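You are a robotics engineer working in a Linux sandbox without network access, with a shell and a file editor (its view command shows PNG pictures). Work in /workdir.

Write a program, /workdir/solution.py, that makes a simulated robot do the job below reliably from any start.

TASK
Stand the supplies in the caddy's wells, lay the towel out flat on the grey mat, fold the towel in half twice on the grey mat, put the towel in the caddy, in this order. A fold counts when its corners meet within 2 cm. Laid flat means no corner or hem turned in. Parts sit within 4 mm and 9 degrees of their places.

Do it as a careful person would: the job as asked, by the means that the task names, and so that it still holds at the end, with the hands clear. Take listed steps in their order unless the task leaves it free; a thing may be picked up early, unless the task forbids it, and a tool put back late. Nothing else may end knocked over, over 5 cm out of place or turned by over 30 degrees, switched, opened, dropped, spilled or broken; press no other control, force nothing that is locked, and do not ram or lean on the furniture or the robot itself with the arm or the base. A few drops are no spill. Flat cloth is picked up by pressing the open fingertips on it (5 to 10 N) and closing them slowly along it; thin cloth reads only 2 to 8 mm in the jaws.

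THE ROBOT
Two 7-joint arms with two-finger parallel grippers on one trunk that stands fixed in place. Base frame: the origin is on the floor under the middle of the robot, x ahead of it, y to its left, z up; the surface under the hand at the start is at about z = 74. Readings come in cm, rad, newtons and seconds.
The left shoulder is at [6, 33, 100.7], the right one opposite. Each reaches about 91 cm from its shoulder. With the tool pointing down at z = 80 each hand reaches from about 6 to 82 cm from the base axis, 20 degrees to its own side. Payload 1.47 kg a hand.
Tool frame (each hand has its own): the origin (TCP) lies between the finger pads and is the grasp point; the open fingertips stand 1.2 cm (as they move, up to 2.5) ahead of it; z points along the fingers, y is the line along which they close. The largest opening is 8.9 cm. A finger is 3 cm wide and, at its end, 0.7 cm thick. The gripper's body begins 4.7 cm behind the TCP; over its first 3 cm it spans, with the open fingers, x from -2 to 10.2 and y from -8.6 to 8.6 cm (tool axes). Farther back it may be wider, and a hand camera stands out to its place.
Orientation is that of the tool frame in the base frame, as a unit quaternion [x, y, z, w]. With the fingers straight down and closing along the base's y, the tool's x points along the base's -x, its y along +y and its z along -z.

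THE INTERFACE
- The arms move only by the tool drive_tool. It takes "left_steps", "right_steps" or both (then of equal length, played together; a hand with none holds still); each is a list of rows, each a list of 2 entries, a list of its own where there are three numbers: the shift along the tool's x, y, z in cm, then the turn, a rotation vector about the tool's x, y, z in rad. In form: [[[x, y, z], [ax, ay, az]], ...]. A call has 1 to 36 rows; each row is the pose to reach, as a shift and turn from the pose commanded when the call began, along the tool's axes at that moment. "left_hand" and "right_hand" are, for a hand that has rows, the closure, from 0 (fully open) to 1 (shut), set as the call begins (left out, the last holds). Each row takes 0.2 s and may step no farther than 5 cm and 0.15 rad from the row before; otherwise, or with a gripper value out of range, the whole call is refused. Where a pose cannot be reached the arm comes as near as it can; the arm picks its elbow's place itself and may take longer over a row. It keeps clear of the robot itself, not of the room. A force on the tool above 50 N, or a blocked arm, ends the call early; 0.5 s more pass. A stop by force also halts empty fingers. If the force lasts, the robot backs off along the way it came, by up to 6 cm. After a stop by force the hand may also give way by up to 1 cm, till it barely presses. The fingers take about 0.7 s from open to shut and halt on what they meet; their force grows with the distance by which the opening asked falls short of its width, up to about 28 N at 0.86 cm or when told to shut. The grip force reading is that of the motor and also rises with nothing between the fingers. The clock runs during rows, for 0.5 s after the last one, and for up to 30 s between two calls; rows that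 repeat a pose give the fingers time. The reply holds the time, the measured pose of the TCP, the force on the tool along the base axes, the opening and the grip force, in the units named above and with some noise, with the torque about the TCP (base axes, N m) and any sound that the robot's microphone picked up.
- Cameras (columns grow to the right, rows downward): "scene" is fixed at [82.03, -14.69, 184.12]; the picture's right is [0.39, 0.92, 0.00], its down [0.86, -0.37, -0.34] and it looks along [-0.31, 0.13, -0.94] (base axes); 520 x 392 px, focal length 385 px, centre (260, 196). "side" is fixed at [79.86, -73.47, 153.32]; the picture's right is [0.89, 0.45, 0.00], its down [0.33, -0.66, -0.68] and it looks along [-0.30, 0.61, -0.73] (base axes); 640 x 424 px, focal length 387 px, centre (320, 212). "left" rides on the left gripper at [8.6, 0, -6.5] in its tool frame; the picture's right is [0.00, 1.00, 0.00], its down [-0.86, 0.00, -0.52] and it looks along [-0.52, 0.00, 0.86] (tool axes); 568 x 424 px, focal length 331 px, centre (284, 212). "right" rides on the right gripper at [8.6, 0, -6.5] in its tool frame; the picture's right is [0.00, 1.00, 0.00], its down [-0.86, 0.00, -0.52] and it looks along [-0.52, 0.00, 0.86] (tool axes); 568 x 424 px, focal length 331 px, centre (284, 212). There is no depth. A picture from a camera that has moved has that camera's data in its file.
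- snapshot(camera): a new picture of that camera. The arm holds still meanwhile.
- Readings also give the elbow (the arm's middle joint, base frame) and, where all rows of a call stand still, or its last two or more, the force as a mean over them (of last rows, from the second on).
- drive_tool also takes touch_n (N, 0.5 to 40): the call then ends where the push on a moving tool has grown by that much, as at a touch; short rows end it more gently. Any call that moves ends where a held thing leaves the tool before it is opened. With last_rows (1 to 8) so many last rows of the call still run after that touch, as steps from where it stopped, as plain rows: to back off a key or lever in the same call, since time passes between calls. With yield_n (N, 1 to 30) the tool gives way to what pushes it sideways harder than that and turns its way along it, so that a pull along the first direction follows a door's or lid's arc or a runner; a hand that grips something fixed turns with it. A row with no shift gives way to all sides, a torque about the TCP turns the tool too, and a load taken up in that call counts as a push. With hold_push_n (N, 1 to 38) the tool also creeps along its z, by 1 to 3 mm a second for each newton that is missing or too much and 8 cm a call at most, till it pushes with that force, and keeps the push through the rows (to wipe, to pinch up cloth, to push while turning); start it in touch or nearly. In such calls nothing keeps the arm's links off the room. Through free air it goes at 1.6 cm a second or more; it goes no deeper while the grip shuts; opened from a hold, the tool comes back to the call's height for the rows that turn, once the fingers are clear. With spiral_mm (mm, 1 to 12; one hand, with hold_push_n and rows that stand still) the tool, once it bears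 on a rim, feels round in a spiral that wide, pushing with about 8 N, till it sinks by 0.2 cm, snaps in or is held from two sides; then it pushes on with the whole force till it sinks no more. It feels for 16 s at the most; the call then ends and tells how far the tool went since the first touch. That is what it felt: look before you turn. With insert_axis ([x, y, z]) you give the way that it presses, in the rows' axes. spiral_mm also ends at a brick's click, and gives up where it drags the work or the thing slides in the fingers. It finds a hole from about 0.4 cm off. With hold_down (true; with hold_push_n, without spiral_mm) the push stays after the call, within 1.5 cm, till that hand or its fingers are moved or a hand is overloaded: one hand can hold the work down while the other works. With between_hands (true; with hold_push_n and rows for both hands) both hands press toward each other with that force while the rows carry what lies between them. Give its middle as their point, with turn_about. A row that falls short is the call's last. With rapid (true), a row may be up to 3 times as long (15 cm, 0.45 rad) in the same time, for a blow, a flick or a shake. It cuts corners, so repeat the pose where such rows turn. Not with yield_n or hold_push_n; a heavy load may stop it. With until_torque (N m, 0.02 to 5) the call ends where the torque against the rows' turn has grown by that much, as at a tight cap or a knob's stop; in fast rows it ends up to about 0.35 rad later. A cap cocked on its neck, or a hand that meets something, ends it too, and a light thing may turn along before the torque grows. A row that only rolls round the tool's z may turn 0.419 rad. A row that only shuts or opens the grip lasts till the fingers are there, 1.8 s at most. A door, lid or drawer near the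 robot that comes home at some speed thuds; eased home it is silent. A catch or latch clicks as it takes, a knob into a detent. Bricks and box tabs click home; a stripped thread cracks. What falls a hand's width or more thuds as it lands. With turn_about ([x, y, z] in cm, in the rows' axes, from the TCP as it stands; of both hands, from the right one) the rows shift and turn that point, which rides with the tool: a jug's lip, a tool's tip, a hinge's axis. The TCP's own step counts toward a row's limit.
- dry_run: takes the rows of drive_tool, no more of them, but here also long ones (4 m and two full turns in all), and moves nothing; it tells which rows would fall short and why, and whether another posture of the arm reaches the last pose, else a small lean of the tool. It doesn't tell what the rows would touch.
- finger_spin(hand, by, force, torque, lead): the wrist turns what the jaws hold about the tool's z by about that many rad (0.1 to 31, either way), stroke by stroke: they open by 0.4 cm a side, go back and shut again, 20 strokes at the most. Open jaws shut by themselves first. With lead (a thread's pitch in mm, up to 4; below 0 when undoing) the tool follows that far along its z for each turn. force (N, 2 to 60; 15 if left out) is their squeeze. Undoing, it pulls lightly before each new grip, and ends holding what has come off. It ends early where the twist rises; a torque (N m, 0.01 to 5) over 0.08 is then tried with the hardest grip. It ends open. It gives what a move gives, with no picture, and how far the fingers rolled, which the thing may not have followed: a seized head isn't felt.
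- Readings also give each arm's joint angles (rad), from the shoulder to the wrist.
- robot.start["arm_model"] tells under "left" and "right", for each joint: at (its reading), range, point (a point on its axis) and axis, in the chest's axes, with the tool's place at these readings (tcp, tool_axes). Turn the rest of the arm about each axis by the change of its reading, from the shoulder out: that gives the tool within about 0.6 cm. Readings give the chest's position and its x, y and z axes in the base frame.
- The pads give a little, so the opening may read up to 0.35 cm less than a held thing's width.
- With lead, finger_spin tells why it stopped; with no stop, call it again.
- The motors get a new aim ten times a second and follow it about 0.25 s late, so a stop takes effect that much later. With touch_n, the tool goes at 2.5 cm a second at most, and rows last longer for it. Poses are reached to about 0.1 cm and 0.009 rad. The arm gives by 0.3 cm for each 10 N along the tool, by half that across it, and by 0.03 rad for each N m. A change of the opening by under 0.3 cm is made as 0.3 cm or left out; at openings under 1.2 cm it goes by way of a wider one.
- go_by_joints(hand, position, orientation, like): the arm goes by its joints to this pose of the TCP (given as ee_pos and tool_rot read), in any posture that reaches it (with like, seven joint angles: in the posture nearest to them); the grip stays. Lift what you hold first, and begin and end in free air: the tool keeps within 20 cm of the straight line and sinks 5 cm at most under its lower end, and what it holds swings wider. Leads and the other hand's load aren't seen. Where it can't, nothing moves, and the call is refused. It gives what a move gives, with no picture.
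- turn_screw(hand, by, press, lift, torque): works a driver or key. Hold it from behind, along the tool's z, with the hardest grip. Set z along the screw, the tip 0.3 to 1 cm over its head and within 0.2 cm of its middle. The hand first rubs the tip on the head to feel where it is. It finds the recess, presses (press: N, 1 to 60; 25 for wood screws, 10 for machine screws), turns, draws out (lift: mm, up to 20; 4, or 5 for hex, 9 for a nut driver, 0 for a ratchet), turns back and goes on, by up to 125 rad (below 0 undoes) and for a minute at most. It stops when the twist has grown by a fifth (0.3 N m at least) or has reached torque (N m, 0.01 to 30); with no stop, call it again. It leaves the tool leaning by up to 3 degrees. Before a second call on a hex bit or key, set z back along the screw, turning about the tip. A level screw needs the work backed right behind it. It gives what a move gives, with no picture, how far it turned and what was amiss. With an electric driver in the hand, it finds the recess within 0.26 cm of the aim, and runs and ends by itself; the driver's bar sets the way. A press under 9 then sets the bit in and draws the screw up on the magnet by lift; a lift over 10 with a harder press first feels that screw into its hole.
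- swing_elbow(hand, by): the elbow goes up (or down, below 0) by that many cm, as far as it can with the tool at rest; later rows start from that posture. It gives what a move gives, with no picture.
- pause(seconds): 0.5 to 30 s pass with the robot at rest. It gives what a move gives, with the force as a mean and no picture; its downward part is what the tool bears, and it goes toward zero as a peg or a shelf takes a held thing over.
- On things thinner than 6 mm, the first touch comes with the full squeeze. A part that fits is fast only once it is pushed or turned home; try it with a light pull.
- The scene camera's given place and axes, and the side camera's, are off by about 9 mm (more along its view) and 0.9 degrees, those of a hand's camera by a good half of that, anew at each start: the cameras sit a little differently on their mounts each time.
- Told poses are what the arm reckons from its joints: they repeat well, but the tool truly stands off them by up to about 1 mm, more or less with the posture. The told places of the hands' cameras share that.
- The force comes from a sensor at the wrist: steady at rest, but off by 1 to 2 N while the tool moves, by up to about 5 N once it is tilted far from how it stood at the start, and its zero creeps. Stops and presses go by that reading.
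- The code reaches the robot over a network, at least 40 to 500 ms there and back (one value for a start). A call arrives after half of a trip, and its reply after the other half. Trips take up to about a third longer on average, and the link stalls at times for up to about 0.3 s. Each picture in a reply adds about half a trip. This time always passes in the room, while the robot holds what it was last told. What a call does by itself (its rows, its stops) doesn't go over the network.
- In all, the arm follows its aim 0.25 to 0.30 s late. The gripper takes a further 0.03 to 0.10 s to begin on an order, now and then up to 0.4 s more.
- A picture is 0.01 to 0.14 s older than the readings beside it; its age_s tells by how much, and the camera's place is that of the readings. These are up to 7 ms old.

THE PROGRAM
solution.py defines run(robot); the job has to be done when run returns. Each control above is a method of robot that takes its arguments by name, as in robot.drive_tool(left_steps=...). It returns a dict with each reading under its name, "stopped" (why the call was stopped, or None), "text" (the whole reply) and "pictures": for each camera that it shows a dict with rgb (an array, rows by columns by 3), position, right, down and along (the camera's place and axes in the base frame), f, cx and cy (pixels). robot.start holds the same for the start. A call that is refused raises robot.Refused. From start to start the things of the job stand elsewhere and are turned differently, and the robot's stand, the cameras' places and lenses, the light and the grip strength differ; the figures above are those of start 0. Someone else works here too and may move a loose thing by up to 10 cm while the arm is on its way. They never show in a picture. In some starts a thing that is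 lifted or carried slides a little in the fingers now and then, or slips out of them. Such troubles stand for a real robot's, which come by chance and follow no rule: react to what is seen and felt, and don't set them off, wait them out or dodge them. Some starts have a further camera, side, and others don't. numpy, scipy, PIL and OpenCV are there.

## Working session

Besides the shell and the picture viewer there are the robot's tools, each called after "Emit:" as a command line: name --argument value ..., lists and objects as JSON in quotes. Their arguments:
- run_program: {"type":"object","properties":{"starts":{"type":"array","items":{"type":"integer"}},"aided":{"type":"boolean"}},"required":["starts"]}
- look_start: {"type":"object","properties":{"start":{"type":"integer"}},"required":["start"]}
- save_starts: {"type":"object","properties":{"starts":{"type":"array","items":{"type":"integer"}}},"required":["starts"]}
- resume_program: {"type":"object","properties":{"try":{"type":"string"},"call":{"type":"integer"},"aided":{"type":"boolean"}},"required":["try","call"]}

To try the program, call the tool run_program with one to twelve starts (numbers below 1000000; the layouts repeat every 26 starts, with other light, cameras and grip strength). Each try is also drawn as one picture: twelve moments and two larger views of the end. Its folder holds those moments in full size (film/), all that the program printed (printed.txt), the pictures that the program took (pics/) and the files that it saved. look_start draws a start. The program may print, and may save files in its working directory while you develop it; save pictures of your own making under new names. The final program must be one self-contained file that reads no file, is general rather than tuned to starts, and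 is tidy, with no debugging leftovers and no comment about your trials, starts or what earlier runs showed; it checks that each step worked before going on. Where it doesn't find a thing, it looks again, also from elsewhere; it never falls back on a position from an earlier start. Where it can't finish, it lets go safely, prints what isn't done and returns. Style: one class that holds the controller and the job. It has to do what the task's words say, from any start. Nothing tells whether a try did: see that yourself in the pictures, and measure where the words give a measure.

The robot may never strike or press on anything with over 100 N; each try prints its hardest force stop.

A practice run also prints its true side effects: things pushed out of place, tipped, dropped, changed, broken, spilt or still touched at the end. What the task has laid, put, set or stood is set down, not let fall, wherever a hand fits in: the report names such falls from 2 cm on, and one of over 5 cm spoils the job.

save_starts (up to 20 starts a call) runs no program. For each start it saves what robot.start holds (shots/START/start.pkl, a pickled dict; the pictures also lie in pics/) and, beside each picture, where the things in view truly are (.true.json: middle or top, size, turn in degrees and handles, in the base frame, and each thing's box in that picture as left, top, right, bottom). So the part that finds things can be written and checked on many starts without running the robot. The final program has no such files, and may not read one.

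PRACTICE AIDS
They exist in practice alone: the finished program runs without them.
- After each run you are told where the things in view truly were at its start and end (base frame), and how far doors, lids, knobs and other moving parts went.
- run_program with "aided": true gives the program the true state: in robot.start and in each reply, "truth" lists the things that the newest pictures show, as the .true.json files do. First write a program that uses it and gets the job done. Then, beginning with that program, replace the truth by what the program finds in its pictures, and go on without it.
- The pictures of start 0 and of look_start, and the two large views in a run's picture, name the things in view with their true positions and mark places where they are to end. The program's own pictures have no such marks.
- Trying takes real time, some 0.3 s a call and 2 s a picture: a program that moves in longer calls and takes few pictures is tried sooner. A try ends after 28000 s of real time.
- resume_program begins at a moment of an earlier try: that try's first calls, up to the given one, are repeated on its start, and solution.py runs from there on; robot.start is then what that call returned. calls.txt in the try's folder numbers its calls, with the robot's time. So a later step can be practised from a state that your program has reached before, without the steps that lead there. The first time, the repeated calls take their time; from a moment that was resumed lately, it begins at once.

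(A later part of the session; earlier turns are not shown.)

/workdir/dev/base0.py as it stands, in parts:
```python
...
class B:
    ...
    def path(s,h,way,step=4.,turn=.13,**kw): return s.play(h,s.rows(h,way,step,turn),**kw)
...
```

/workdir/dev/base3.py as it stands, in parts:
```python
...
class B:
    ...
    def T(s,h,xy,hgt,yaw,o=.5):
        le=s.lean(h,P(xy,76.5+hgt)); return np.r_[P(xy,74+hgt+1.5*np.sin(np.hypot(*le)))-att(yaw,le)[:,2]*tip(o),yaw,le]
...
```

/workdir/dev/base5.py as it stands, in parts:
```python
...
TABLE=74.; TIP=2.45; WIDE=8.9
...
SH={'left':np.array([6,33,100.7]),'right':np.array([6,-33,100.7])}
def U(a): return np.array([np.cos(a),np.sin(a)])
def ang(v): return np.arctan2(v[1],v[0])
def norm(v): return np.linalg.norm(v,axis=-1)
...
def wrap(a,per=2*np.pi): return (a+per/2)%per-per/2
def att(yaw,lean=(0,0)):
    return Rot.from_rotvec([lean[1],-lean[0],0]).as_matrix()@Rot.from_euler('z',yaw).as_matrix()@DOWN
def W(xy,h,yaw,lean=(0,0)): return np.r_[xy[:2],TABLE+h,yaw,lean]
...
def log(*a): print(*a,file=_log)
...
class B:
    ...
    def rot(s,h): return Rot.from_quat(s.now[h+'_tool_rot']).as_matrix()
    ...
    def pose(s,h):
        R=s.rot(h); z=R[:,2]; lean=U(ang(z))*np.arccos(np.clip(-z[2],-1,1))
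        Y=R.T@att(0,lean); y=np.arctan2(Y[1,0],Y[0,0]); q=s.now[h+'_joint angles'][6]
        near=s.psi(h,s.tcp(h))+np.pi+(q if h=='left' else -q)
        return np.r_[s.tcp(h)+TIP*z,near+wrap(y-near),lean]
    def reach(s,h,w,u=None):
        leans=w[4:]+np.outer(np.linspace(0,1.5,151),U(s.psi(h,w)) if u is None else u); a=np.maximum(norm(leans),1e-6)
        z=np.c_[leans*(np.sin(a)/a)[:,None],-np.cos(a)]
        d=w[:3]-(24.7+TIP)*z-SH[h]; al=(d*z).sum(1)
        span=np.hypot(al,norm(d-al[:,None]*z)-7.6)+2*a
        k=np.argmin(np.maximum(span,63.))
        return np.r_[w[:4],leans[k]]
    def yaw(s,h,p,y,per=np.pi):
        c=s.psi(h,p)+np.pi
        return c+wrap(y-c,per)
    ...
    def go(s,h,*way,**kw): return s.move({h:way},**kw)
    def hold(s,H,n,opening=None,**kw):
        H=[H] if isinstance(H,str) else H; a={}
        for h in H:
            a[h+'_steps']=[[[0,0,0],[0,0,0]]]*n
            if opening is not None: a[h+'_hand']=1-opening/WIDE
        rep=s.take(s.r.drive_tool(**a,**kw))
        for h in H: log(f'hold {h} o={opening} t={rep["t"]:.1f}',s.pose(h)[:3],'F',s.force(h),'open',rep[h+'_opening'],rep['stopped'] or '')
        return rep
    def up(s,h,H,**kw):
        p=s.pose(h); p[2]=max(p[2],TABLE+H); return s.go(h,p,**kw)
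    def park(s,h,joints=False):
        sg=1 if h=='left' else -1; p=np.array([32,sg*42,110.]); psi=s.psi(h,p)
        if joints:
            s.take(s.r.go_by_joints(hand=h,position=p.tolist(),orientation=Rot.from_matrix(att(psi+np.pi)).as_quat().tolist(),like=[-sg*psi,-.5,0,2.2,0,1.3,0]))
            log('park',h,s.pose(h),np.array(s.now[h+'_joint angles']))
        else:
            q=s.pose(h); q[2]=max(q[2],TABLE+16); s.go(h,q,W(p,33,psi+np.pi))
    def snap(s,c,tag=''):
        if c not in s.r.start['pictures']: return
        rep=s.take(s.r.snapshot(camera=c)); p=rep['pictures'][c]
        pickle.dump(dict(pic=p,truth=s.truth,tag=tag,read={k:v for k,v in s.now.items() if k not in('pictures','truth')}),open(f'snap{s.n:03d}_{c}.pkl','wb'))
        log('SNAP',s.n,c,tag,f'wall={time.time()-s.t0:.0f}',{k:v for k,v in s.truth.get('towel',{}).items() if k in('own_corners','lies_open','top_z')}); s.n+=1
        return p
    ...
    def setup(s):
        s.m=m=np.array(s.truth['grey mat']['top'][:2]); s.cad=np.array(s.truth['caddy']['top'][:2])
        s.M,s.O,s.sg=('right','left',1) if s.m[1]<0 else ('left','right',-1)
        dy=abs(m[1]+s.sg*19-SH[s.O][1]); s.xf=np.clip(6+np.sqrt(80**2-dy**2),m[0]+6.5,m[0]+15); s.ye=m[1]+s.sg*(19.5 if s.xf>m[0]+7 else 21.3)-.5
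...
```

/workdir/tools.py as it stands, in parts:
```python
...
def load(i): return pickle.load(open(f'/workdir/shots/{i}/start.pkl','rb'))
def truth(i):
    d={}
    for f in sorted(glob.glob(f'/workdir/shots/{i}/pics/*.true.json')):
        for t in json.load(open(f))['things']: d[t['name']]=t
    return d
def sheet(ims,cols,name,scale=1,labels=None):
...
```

View /workdir/v/a.png

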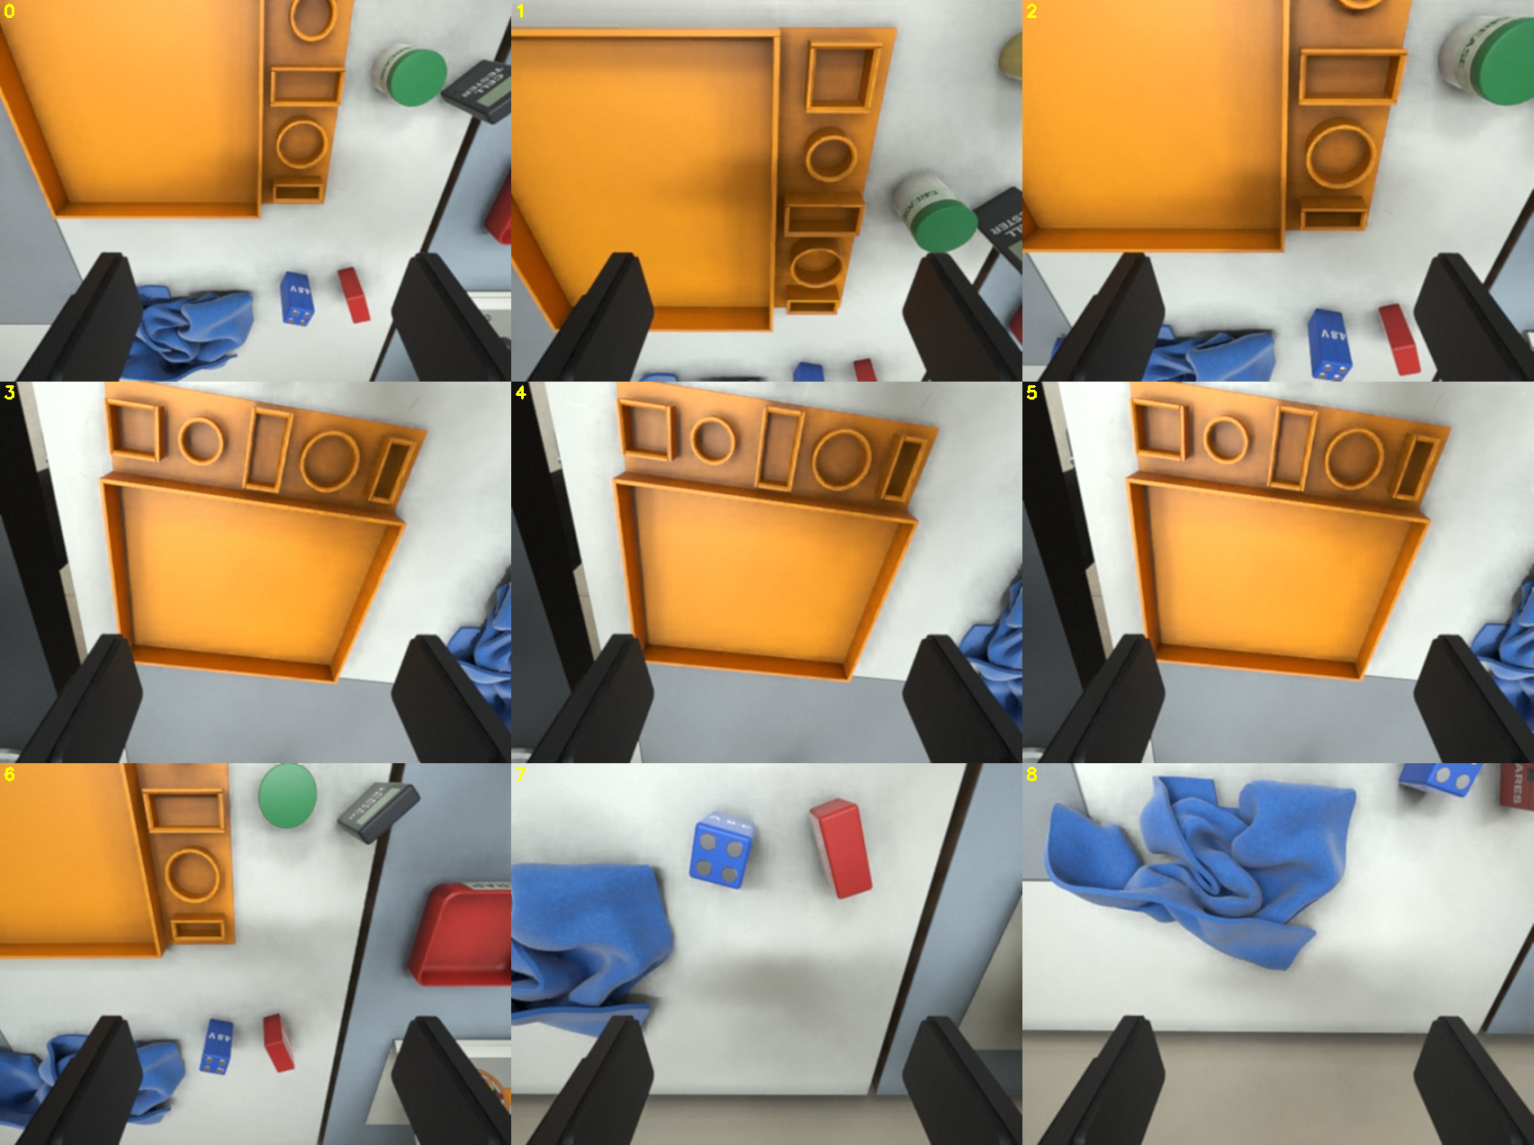

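```bash
cd /workdir; python3 - <<'E'
import sys; sys.path.insert(0,'/workdir')
from tools import *
for i in range(26):
    t=truth(i); m=np.array(t['grey mat']['top'][:2]); c=m+[-9.5,38]
    print(i,m,t.get('pond caddy',{}).get('yaw'),t.get('caddy',{}).get('top'),t['grey mat']['yaw'],*[(n.split()[1][:3],*(np.array(t[n]['centre'][:2])-c).round(0).astype(int).tolist()) for n in ('receiver battery','shaft oiler','spares case','grease pot','cell tester') if n in t], (np.array(t['towel']['centre'][:2])-c).round(0))
sheet([load(i)['pictures']['scene']['rgb'] for i in range(26)],6,'v/a.png',.62,list(range(26)))
E
```

```text
0 [ 49.  -24.2] -90.0 [39.5, 10.4, 74.4] 90.0 ('bat', 24, 11) ('oil', -11, 22) ('cas', 25, 18) ('pot', -1, 18) ('tes', 0, 24) [33. -5.]
1 [ 54.  -19.2] -90.0 [44.5, 15.4, 74.4] 90.0 ('bat', 16, 13) ('oil', -9, 20) ('cas', 17, 20) ('pot', 31, 12) ('tes', 26, 18) [28. -4.]
2 [ 54.  -19.2] -90.0 [44.5, 15.4, 74.4] 90.0 ('bat', 32, 20) ('oil', 23, 16) ('cas', 3, 19) ('pot', -11, 21) ('tes', 13, 24) [29. -2.]
3 [ 49.  -24.2] -90.0 [39.5, 10.4, 74.4] 90.0 ('bat', 28, 12) ('oil', -11, 19) ('cas', 21, 13) ('pot', -5, 20) ('tes', 16, 18) [34. -3.]
4 [ 49.  -44.2] -90.0 [39.5, -9.6, 74.4] 90.0 ('bat', 12, 22) ('oil', -5, 22) ('cas', 21, 13) ('pot', 6, 20) ('tes', 28, 18) [26. -7.]
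5 [ 49.  -14.2] -90.0 [39.5, 20.4, 74.4] 90.0 ('bat', 26, 14) ('oil', 16, 13) ('cas', 36, 12) ('pot', -1, 19) ('tes', 19, 23) [ 27. -10.]
6 [49.   5.8] None [39.5, 40.4, 74.4] 90.0 ('bat', 22, 20) ('oil', -10, 18) ('cas', 28, 12) ('pot', 8, 20) ('tes', -15, 21) [25. -5.]
7 [ 49.  -24.2] -90.0 [39.5, 10.4, 74.4] 90.0 ('bat', 18, 8) ('oil', -6, 22) ('cas', 18, 19) ('pot', 4, 21) ('tes', 28, 18) [24. -9.]
8 [ 54.  -19.2] -90.0 [44.5, 15.4, 74.4] 90.0 ('bat', 17, 8) ('oil', -14, 18) ('cas', 20, 16) ('pot', 2, 23) ('tes', 32, 21) [32. -6.]
9 [ 49.  -24.2] -90.0 [39.5, 10.4, 74.4] 90.0 ('bat', 13, 20) ('oil', -7, 20) ('cas', 26, 21) ('pot', 4, 21) ('tes', 26, 12) [24. -6.]
10 [ 49.  -24.2] -90.0 [39.5, 10.4, 74.4] 90.0 ('bat', -4, 19) ('oil', -14, 18) ('cas', 6, 22) ('pot', 35, 12) ('tes', 22, 20) [27. -5.]
11 [ 49.  -24.2] -90.0 [39.5, 10.4, 74.4] 90.0 ('bat', -11, 19) ('oil', 4, 19) ('cas', 12, 21) ('pot', 18, 14) ('tes', 34, 9) [25. -4.]
12 [ 49.  -44.2] -90.0 [39.5, -9.6, 74.4] 90.0 ('bat', 15, 19) ('oil', -3, 21) ('cas', 33, 21) ('pot', 24, 15) ('tes', 4, 21) [28. -7.]
13 [49.  15.8] -90.0 [39.5, 50.4, 74.4] 90.0 ('bat', 34, 9) ('oil', 7, 18) ('cas', 25, 19) ('pot', -9, 19) ('tes', 20, 12) [32. -7.]
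14 [ 54.  -29.2] -90.0 [44.5, 5.4, 74.4] 90.0 ('bat', -5, 21) ('oil', -10, 19) ('cas', 19, 17) ('pot', 10, 18) ('tes', 29, 14) [22. -1.]
15 [ 49.  -24.2] -90.0 [39.5, 10.4, 74.4] 90.0 ('bat', 34, 11) ('oil', -2, 18) ('cas', 22, 18) ('pot', 9, 22) ('tes', 4, 22) [30. -2.]
16 [ 54.  -19.2] -90.0 [44.5, 15.4, 74.4] 90.0 ('bat', 17, 19) ('oil', -7, 18) ('cas', 30, 18) ('pot', 1, 18) ('tes', 23, 21) [28. -1.]
17 [49.  20.8] None [39.5, 55.4, 74.4] 90.0 ('bat', -5, 18) ('oil', -14, 19) ('cas', -12, 25) ('pot', 5, 20) ('tes', 37, 6) [32. -8.]
18 [ 49.  -24.2] -90.0 [39.5, 10.4, 74.4] 90.0 ('bat', 37, 9) ('oil', -1, 20) ('cas', 18, 13) ('pot', 6, 21) ('tes', -12, 19) [29. -8.]
19 [ 49.  -24.2] -90.0 [39.5, 10.4, 74.4] 90.0 ('bat', 20, 22) ('oil', 2, 20) ('cas', 36, 13) ('pot', 12, 19) ('tes', 17, 3) [30. -8.]
20 [ 49.  -54.2] -90.0 [39.5, -19.6, 74.4] 90.0 ('bat', 23, 21) ('oil', -10, 19) ('cas', 16, 19) ('pot', 0, 21) ('tes', 7, 19) [29. -5.]
21 [ 49.  -24.2] -90.0 [39.5, 10.4, 74.4] 90.0 ('bat', 35, 18) ('oil', 9, 23) ('cas', 3, 18) ('pot', -10, 19) ('tes', 23, 11) [29. -2.]
22 [ 49.  -24.2] -90.0 [39.5, 10.4, 74.4] 90.0 ('bat', -6, 19) ('oil', 30, 22) ('cas', 10, 20) ('pot', 19, 18) ('tes', 19, 27) [24. -7.]
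23 [ 54.  -29.2] -90.0 [44.5, 5.4, 74.4] 90.0 ('bat', 14, 18) ('oil', -12, 20) ('cas', 20, 27) ('pot', 27, 12) ('tes', 5, 22) [26. -5.]
24 [54.  10.8] None [44.5, 45.4, 74.4] 90.0 ('bat', -2, 20) ('oil', 24, 21) ('cas', 7, 20) ('pot', -12, 21) ('tes', 20, 12) [27. -6.]
25 [ 54.  -59.2] -90.0 [44.5, -24.6, 74.4] 90.0 ('bat', 4, 22) ('oil', -7, 25) ('cas', 22, 20) ('pot', 35, 14) ('tes', -11, 20) [29. -4.]
```

View /workdir/v/a.png

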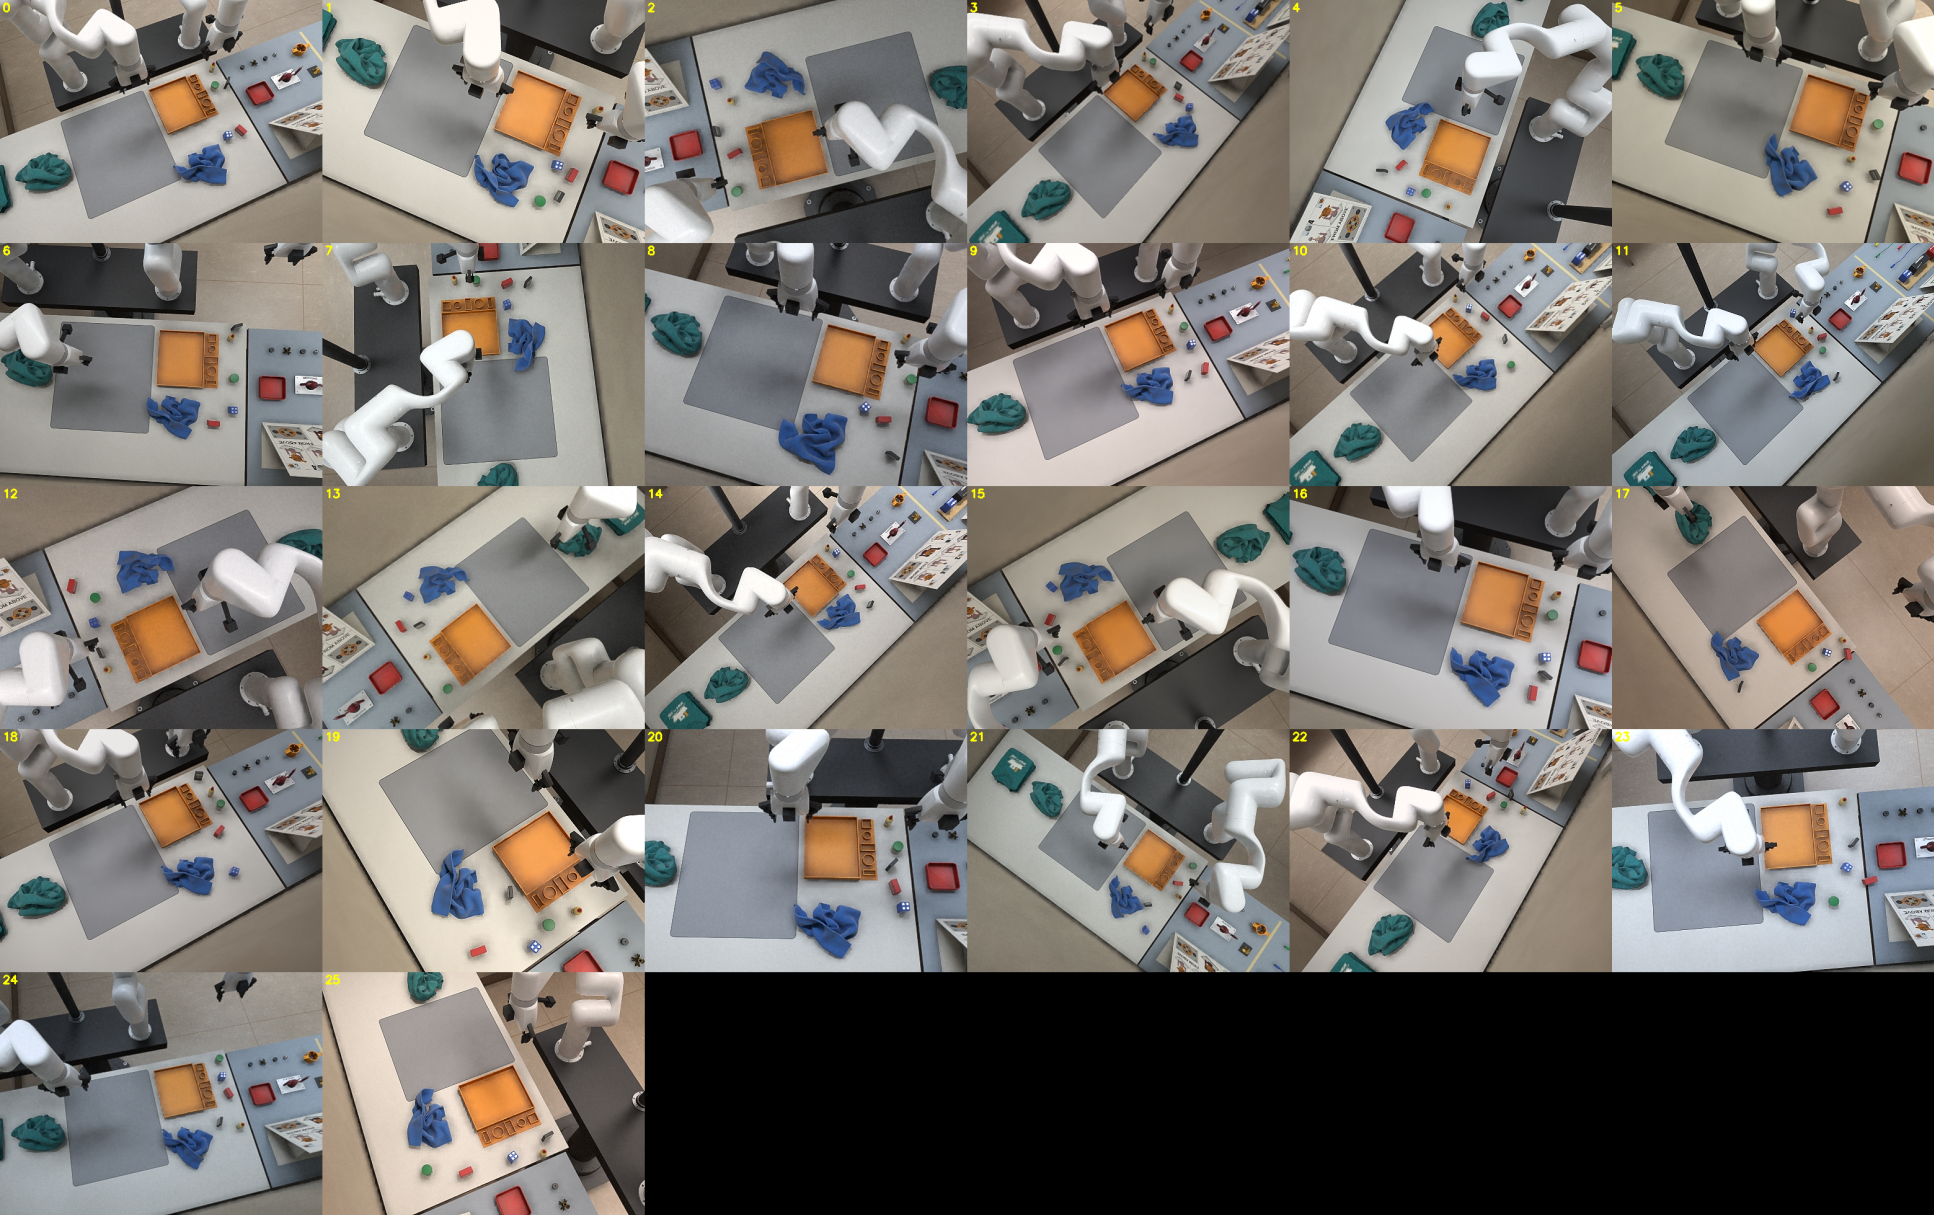

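```bash
cd /workdir; cat > dev/sup0.py <<'E'

SUP={'spares case':((5,2.2,4.6),0,np.pi/2),'cell tester':((4,1.3,6.4),10,np.pi/2),'receiver battery':((3,3,5.6),-10,0),'grease pot':((3.9,3.9,4.7),5,None),'shaft oiler':((2.6,2.6,8.2),-5,None)}
def view(s,h,c,off,H,tag):
    psi=s.psi(h,c); yaw=psi+np.pi+off
    for a in np.arange(0,1.2,.05):
        R=att(yaw,U(psi)*a); ray=R@np.array([-.35,0,.94])
        w=np.r_[np.r_[c,TABLE]-ray*H-R@[8.6,0,-6.5-TIP],yaw,U(psi)*a]
        if np.allclose(s.reach(h,w),w) and w[2]>TABLE+15: break
    else: log('no view',h,off); return
    s.go(h,w,opening=WIDE); return s.snap(h,tag)
def run(robot):
    b=B(robot); b.setup()
    for h in ('left','right'): b.park(h,True)
    b.snap('scene','scene'); cad=b.cad+[0,3.4]
    for h in ('right','left'):
        for off,H in ((-1.9,34),(0,40),(1.9,30)): view(b,h,cad,off,H,'cal')
        if h=='right': b.park(h)
    for c in (cad+[-5,20],cad+[26,15]): view(b,'left',c,0,45,'over')
    last='left'
    for name,(size,wx,wyaw) in SUP.items():
        t=b.truth[name]; c=np.array(t['centre'][:2]); well=cad+[wx,10.3]
        h='left' if norm(c-SH['left'][:2])<max(70,norm(c-SH['right'][:2])) else 'right'
        if h!=last: b.park(last); last=h
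        ty=np.radians(t['yaw']); psi=b.psi(h,c)
        oth=[np.array(b.truth[n]['centre'][:2]) for n in SUP if n!=name]; nb=min(oth,key=lambda p:norm(p-c))
        if wyaw is None: yaw=b.yaw(h,c,ang(nb-c) if norm(nb-c)<9 else psi)
        elif size[0]==size[1]: yaw=b.yaw(h,c,min((ty,ty+np.pi/2),key=lambda y:abs(wrap(y-(ang(nb-c) if norm(nb-c)<9 else psi),np.pi))))
        else: yaw=b.yaw(h,c,ty)
        top=size[2]; zt={'spares case':2.3,'cell tester':3.2,'receiver battery':2.9,'grease pot':2.7,'shaft oiler':2.9}[name]
        u=U(yaw)*np.sign(U(yaw)@U(psi)); g=b.reach(h,W(c,zt,yaw),u); R=att(yaw,g[4:])
        g[:2]+=R[:2,2]*1.2
        at=lambda z:g+np.r_[-R[:,2]*z,0,0,0]
        b.up(h,15); b.go(h,W(b.pose(h),16,b.pose(h)[3]),at(14-zt),opening=WIDE); b.snap(h,'hover')
        b.go(h,at(top+1.2-zt),opening=size[1]+2.); b.snap(h,'near')
        c2=np.array(b.truth[name]['centre'][:2])
        if norm(c2-c)>.3:
            print('MOVED',name,c2-c); g[:2]+=c2-c; c=c2; b.go(h,at(14-zt)); b.go(h,at(top+1.2-zt))
        b.go(h,at(0),step=1,touch_n=5); b.hold(h,2,opening=0); G=b.pose(h); got=b.now[h+'_opening']
        b.go(h,G+[0,0,10,0,0,0]); b.snap(h,'held'); log('TRUE held',b.truth[name],b.pose(h))
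        y2=b.yaw(h,well,wyaw or 0); Q=Rot.from_euler('z',y2-G[3]).as_matrix()[:2,:2]
        P=np.r_[well+Q@(G[:2]-c),G[2]+.4,y2,Q@G[4:]]
        b.go(h,P+[0,0,10,0,0,0],step=3.5); b.snap(h,'above'); b.go(h,P+[0,0,3,0,0,0]); b.snap(h,'rim'); log('TRUE rim',b.truth[name],b.pose(h))
        b.go(h,P+[0,0,2.4,0,0,0]); b.go(h,P-[0,0,.5,0,0,0],step=.3,touch_n=3); z1=b.pose(h)[2]-P[2]; z2=None
        if z1>.5:
            rep=b.hold(h,2,hold_push_n=8,spiral_mm=4,insert_axis=(b.rot(h).T@[0,0,-1.]).tolist()); log(rep['text'][:600]); z2=round(b.pose(h)[2]-P[2],2)
        b.hold(h,2,opening=size[1]+1.2); p=b.pose(h); b.go(h,p+[0,0,3,0,0,0],p+[0,0,12,0,0,0],step=2.5); b.snap(h,'placed'); t=b.truth[name]
        print(name[:6],h[0],got,round(norm(g[4:]),2),round(z1,2),z2,(np.array(t['centre'])-np.r_[well,74+top/2]).round(2),t['yaw'],t['tilt'])
    view(b,last,cad+[0,10],0,34,'end')
E
cat dev/base5.py dev/sup0.py > solution.py
```

```text
(no output)
```

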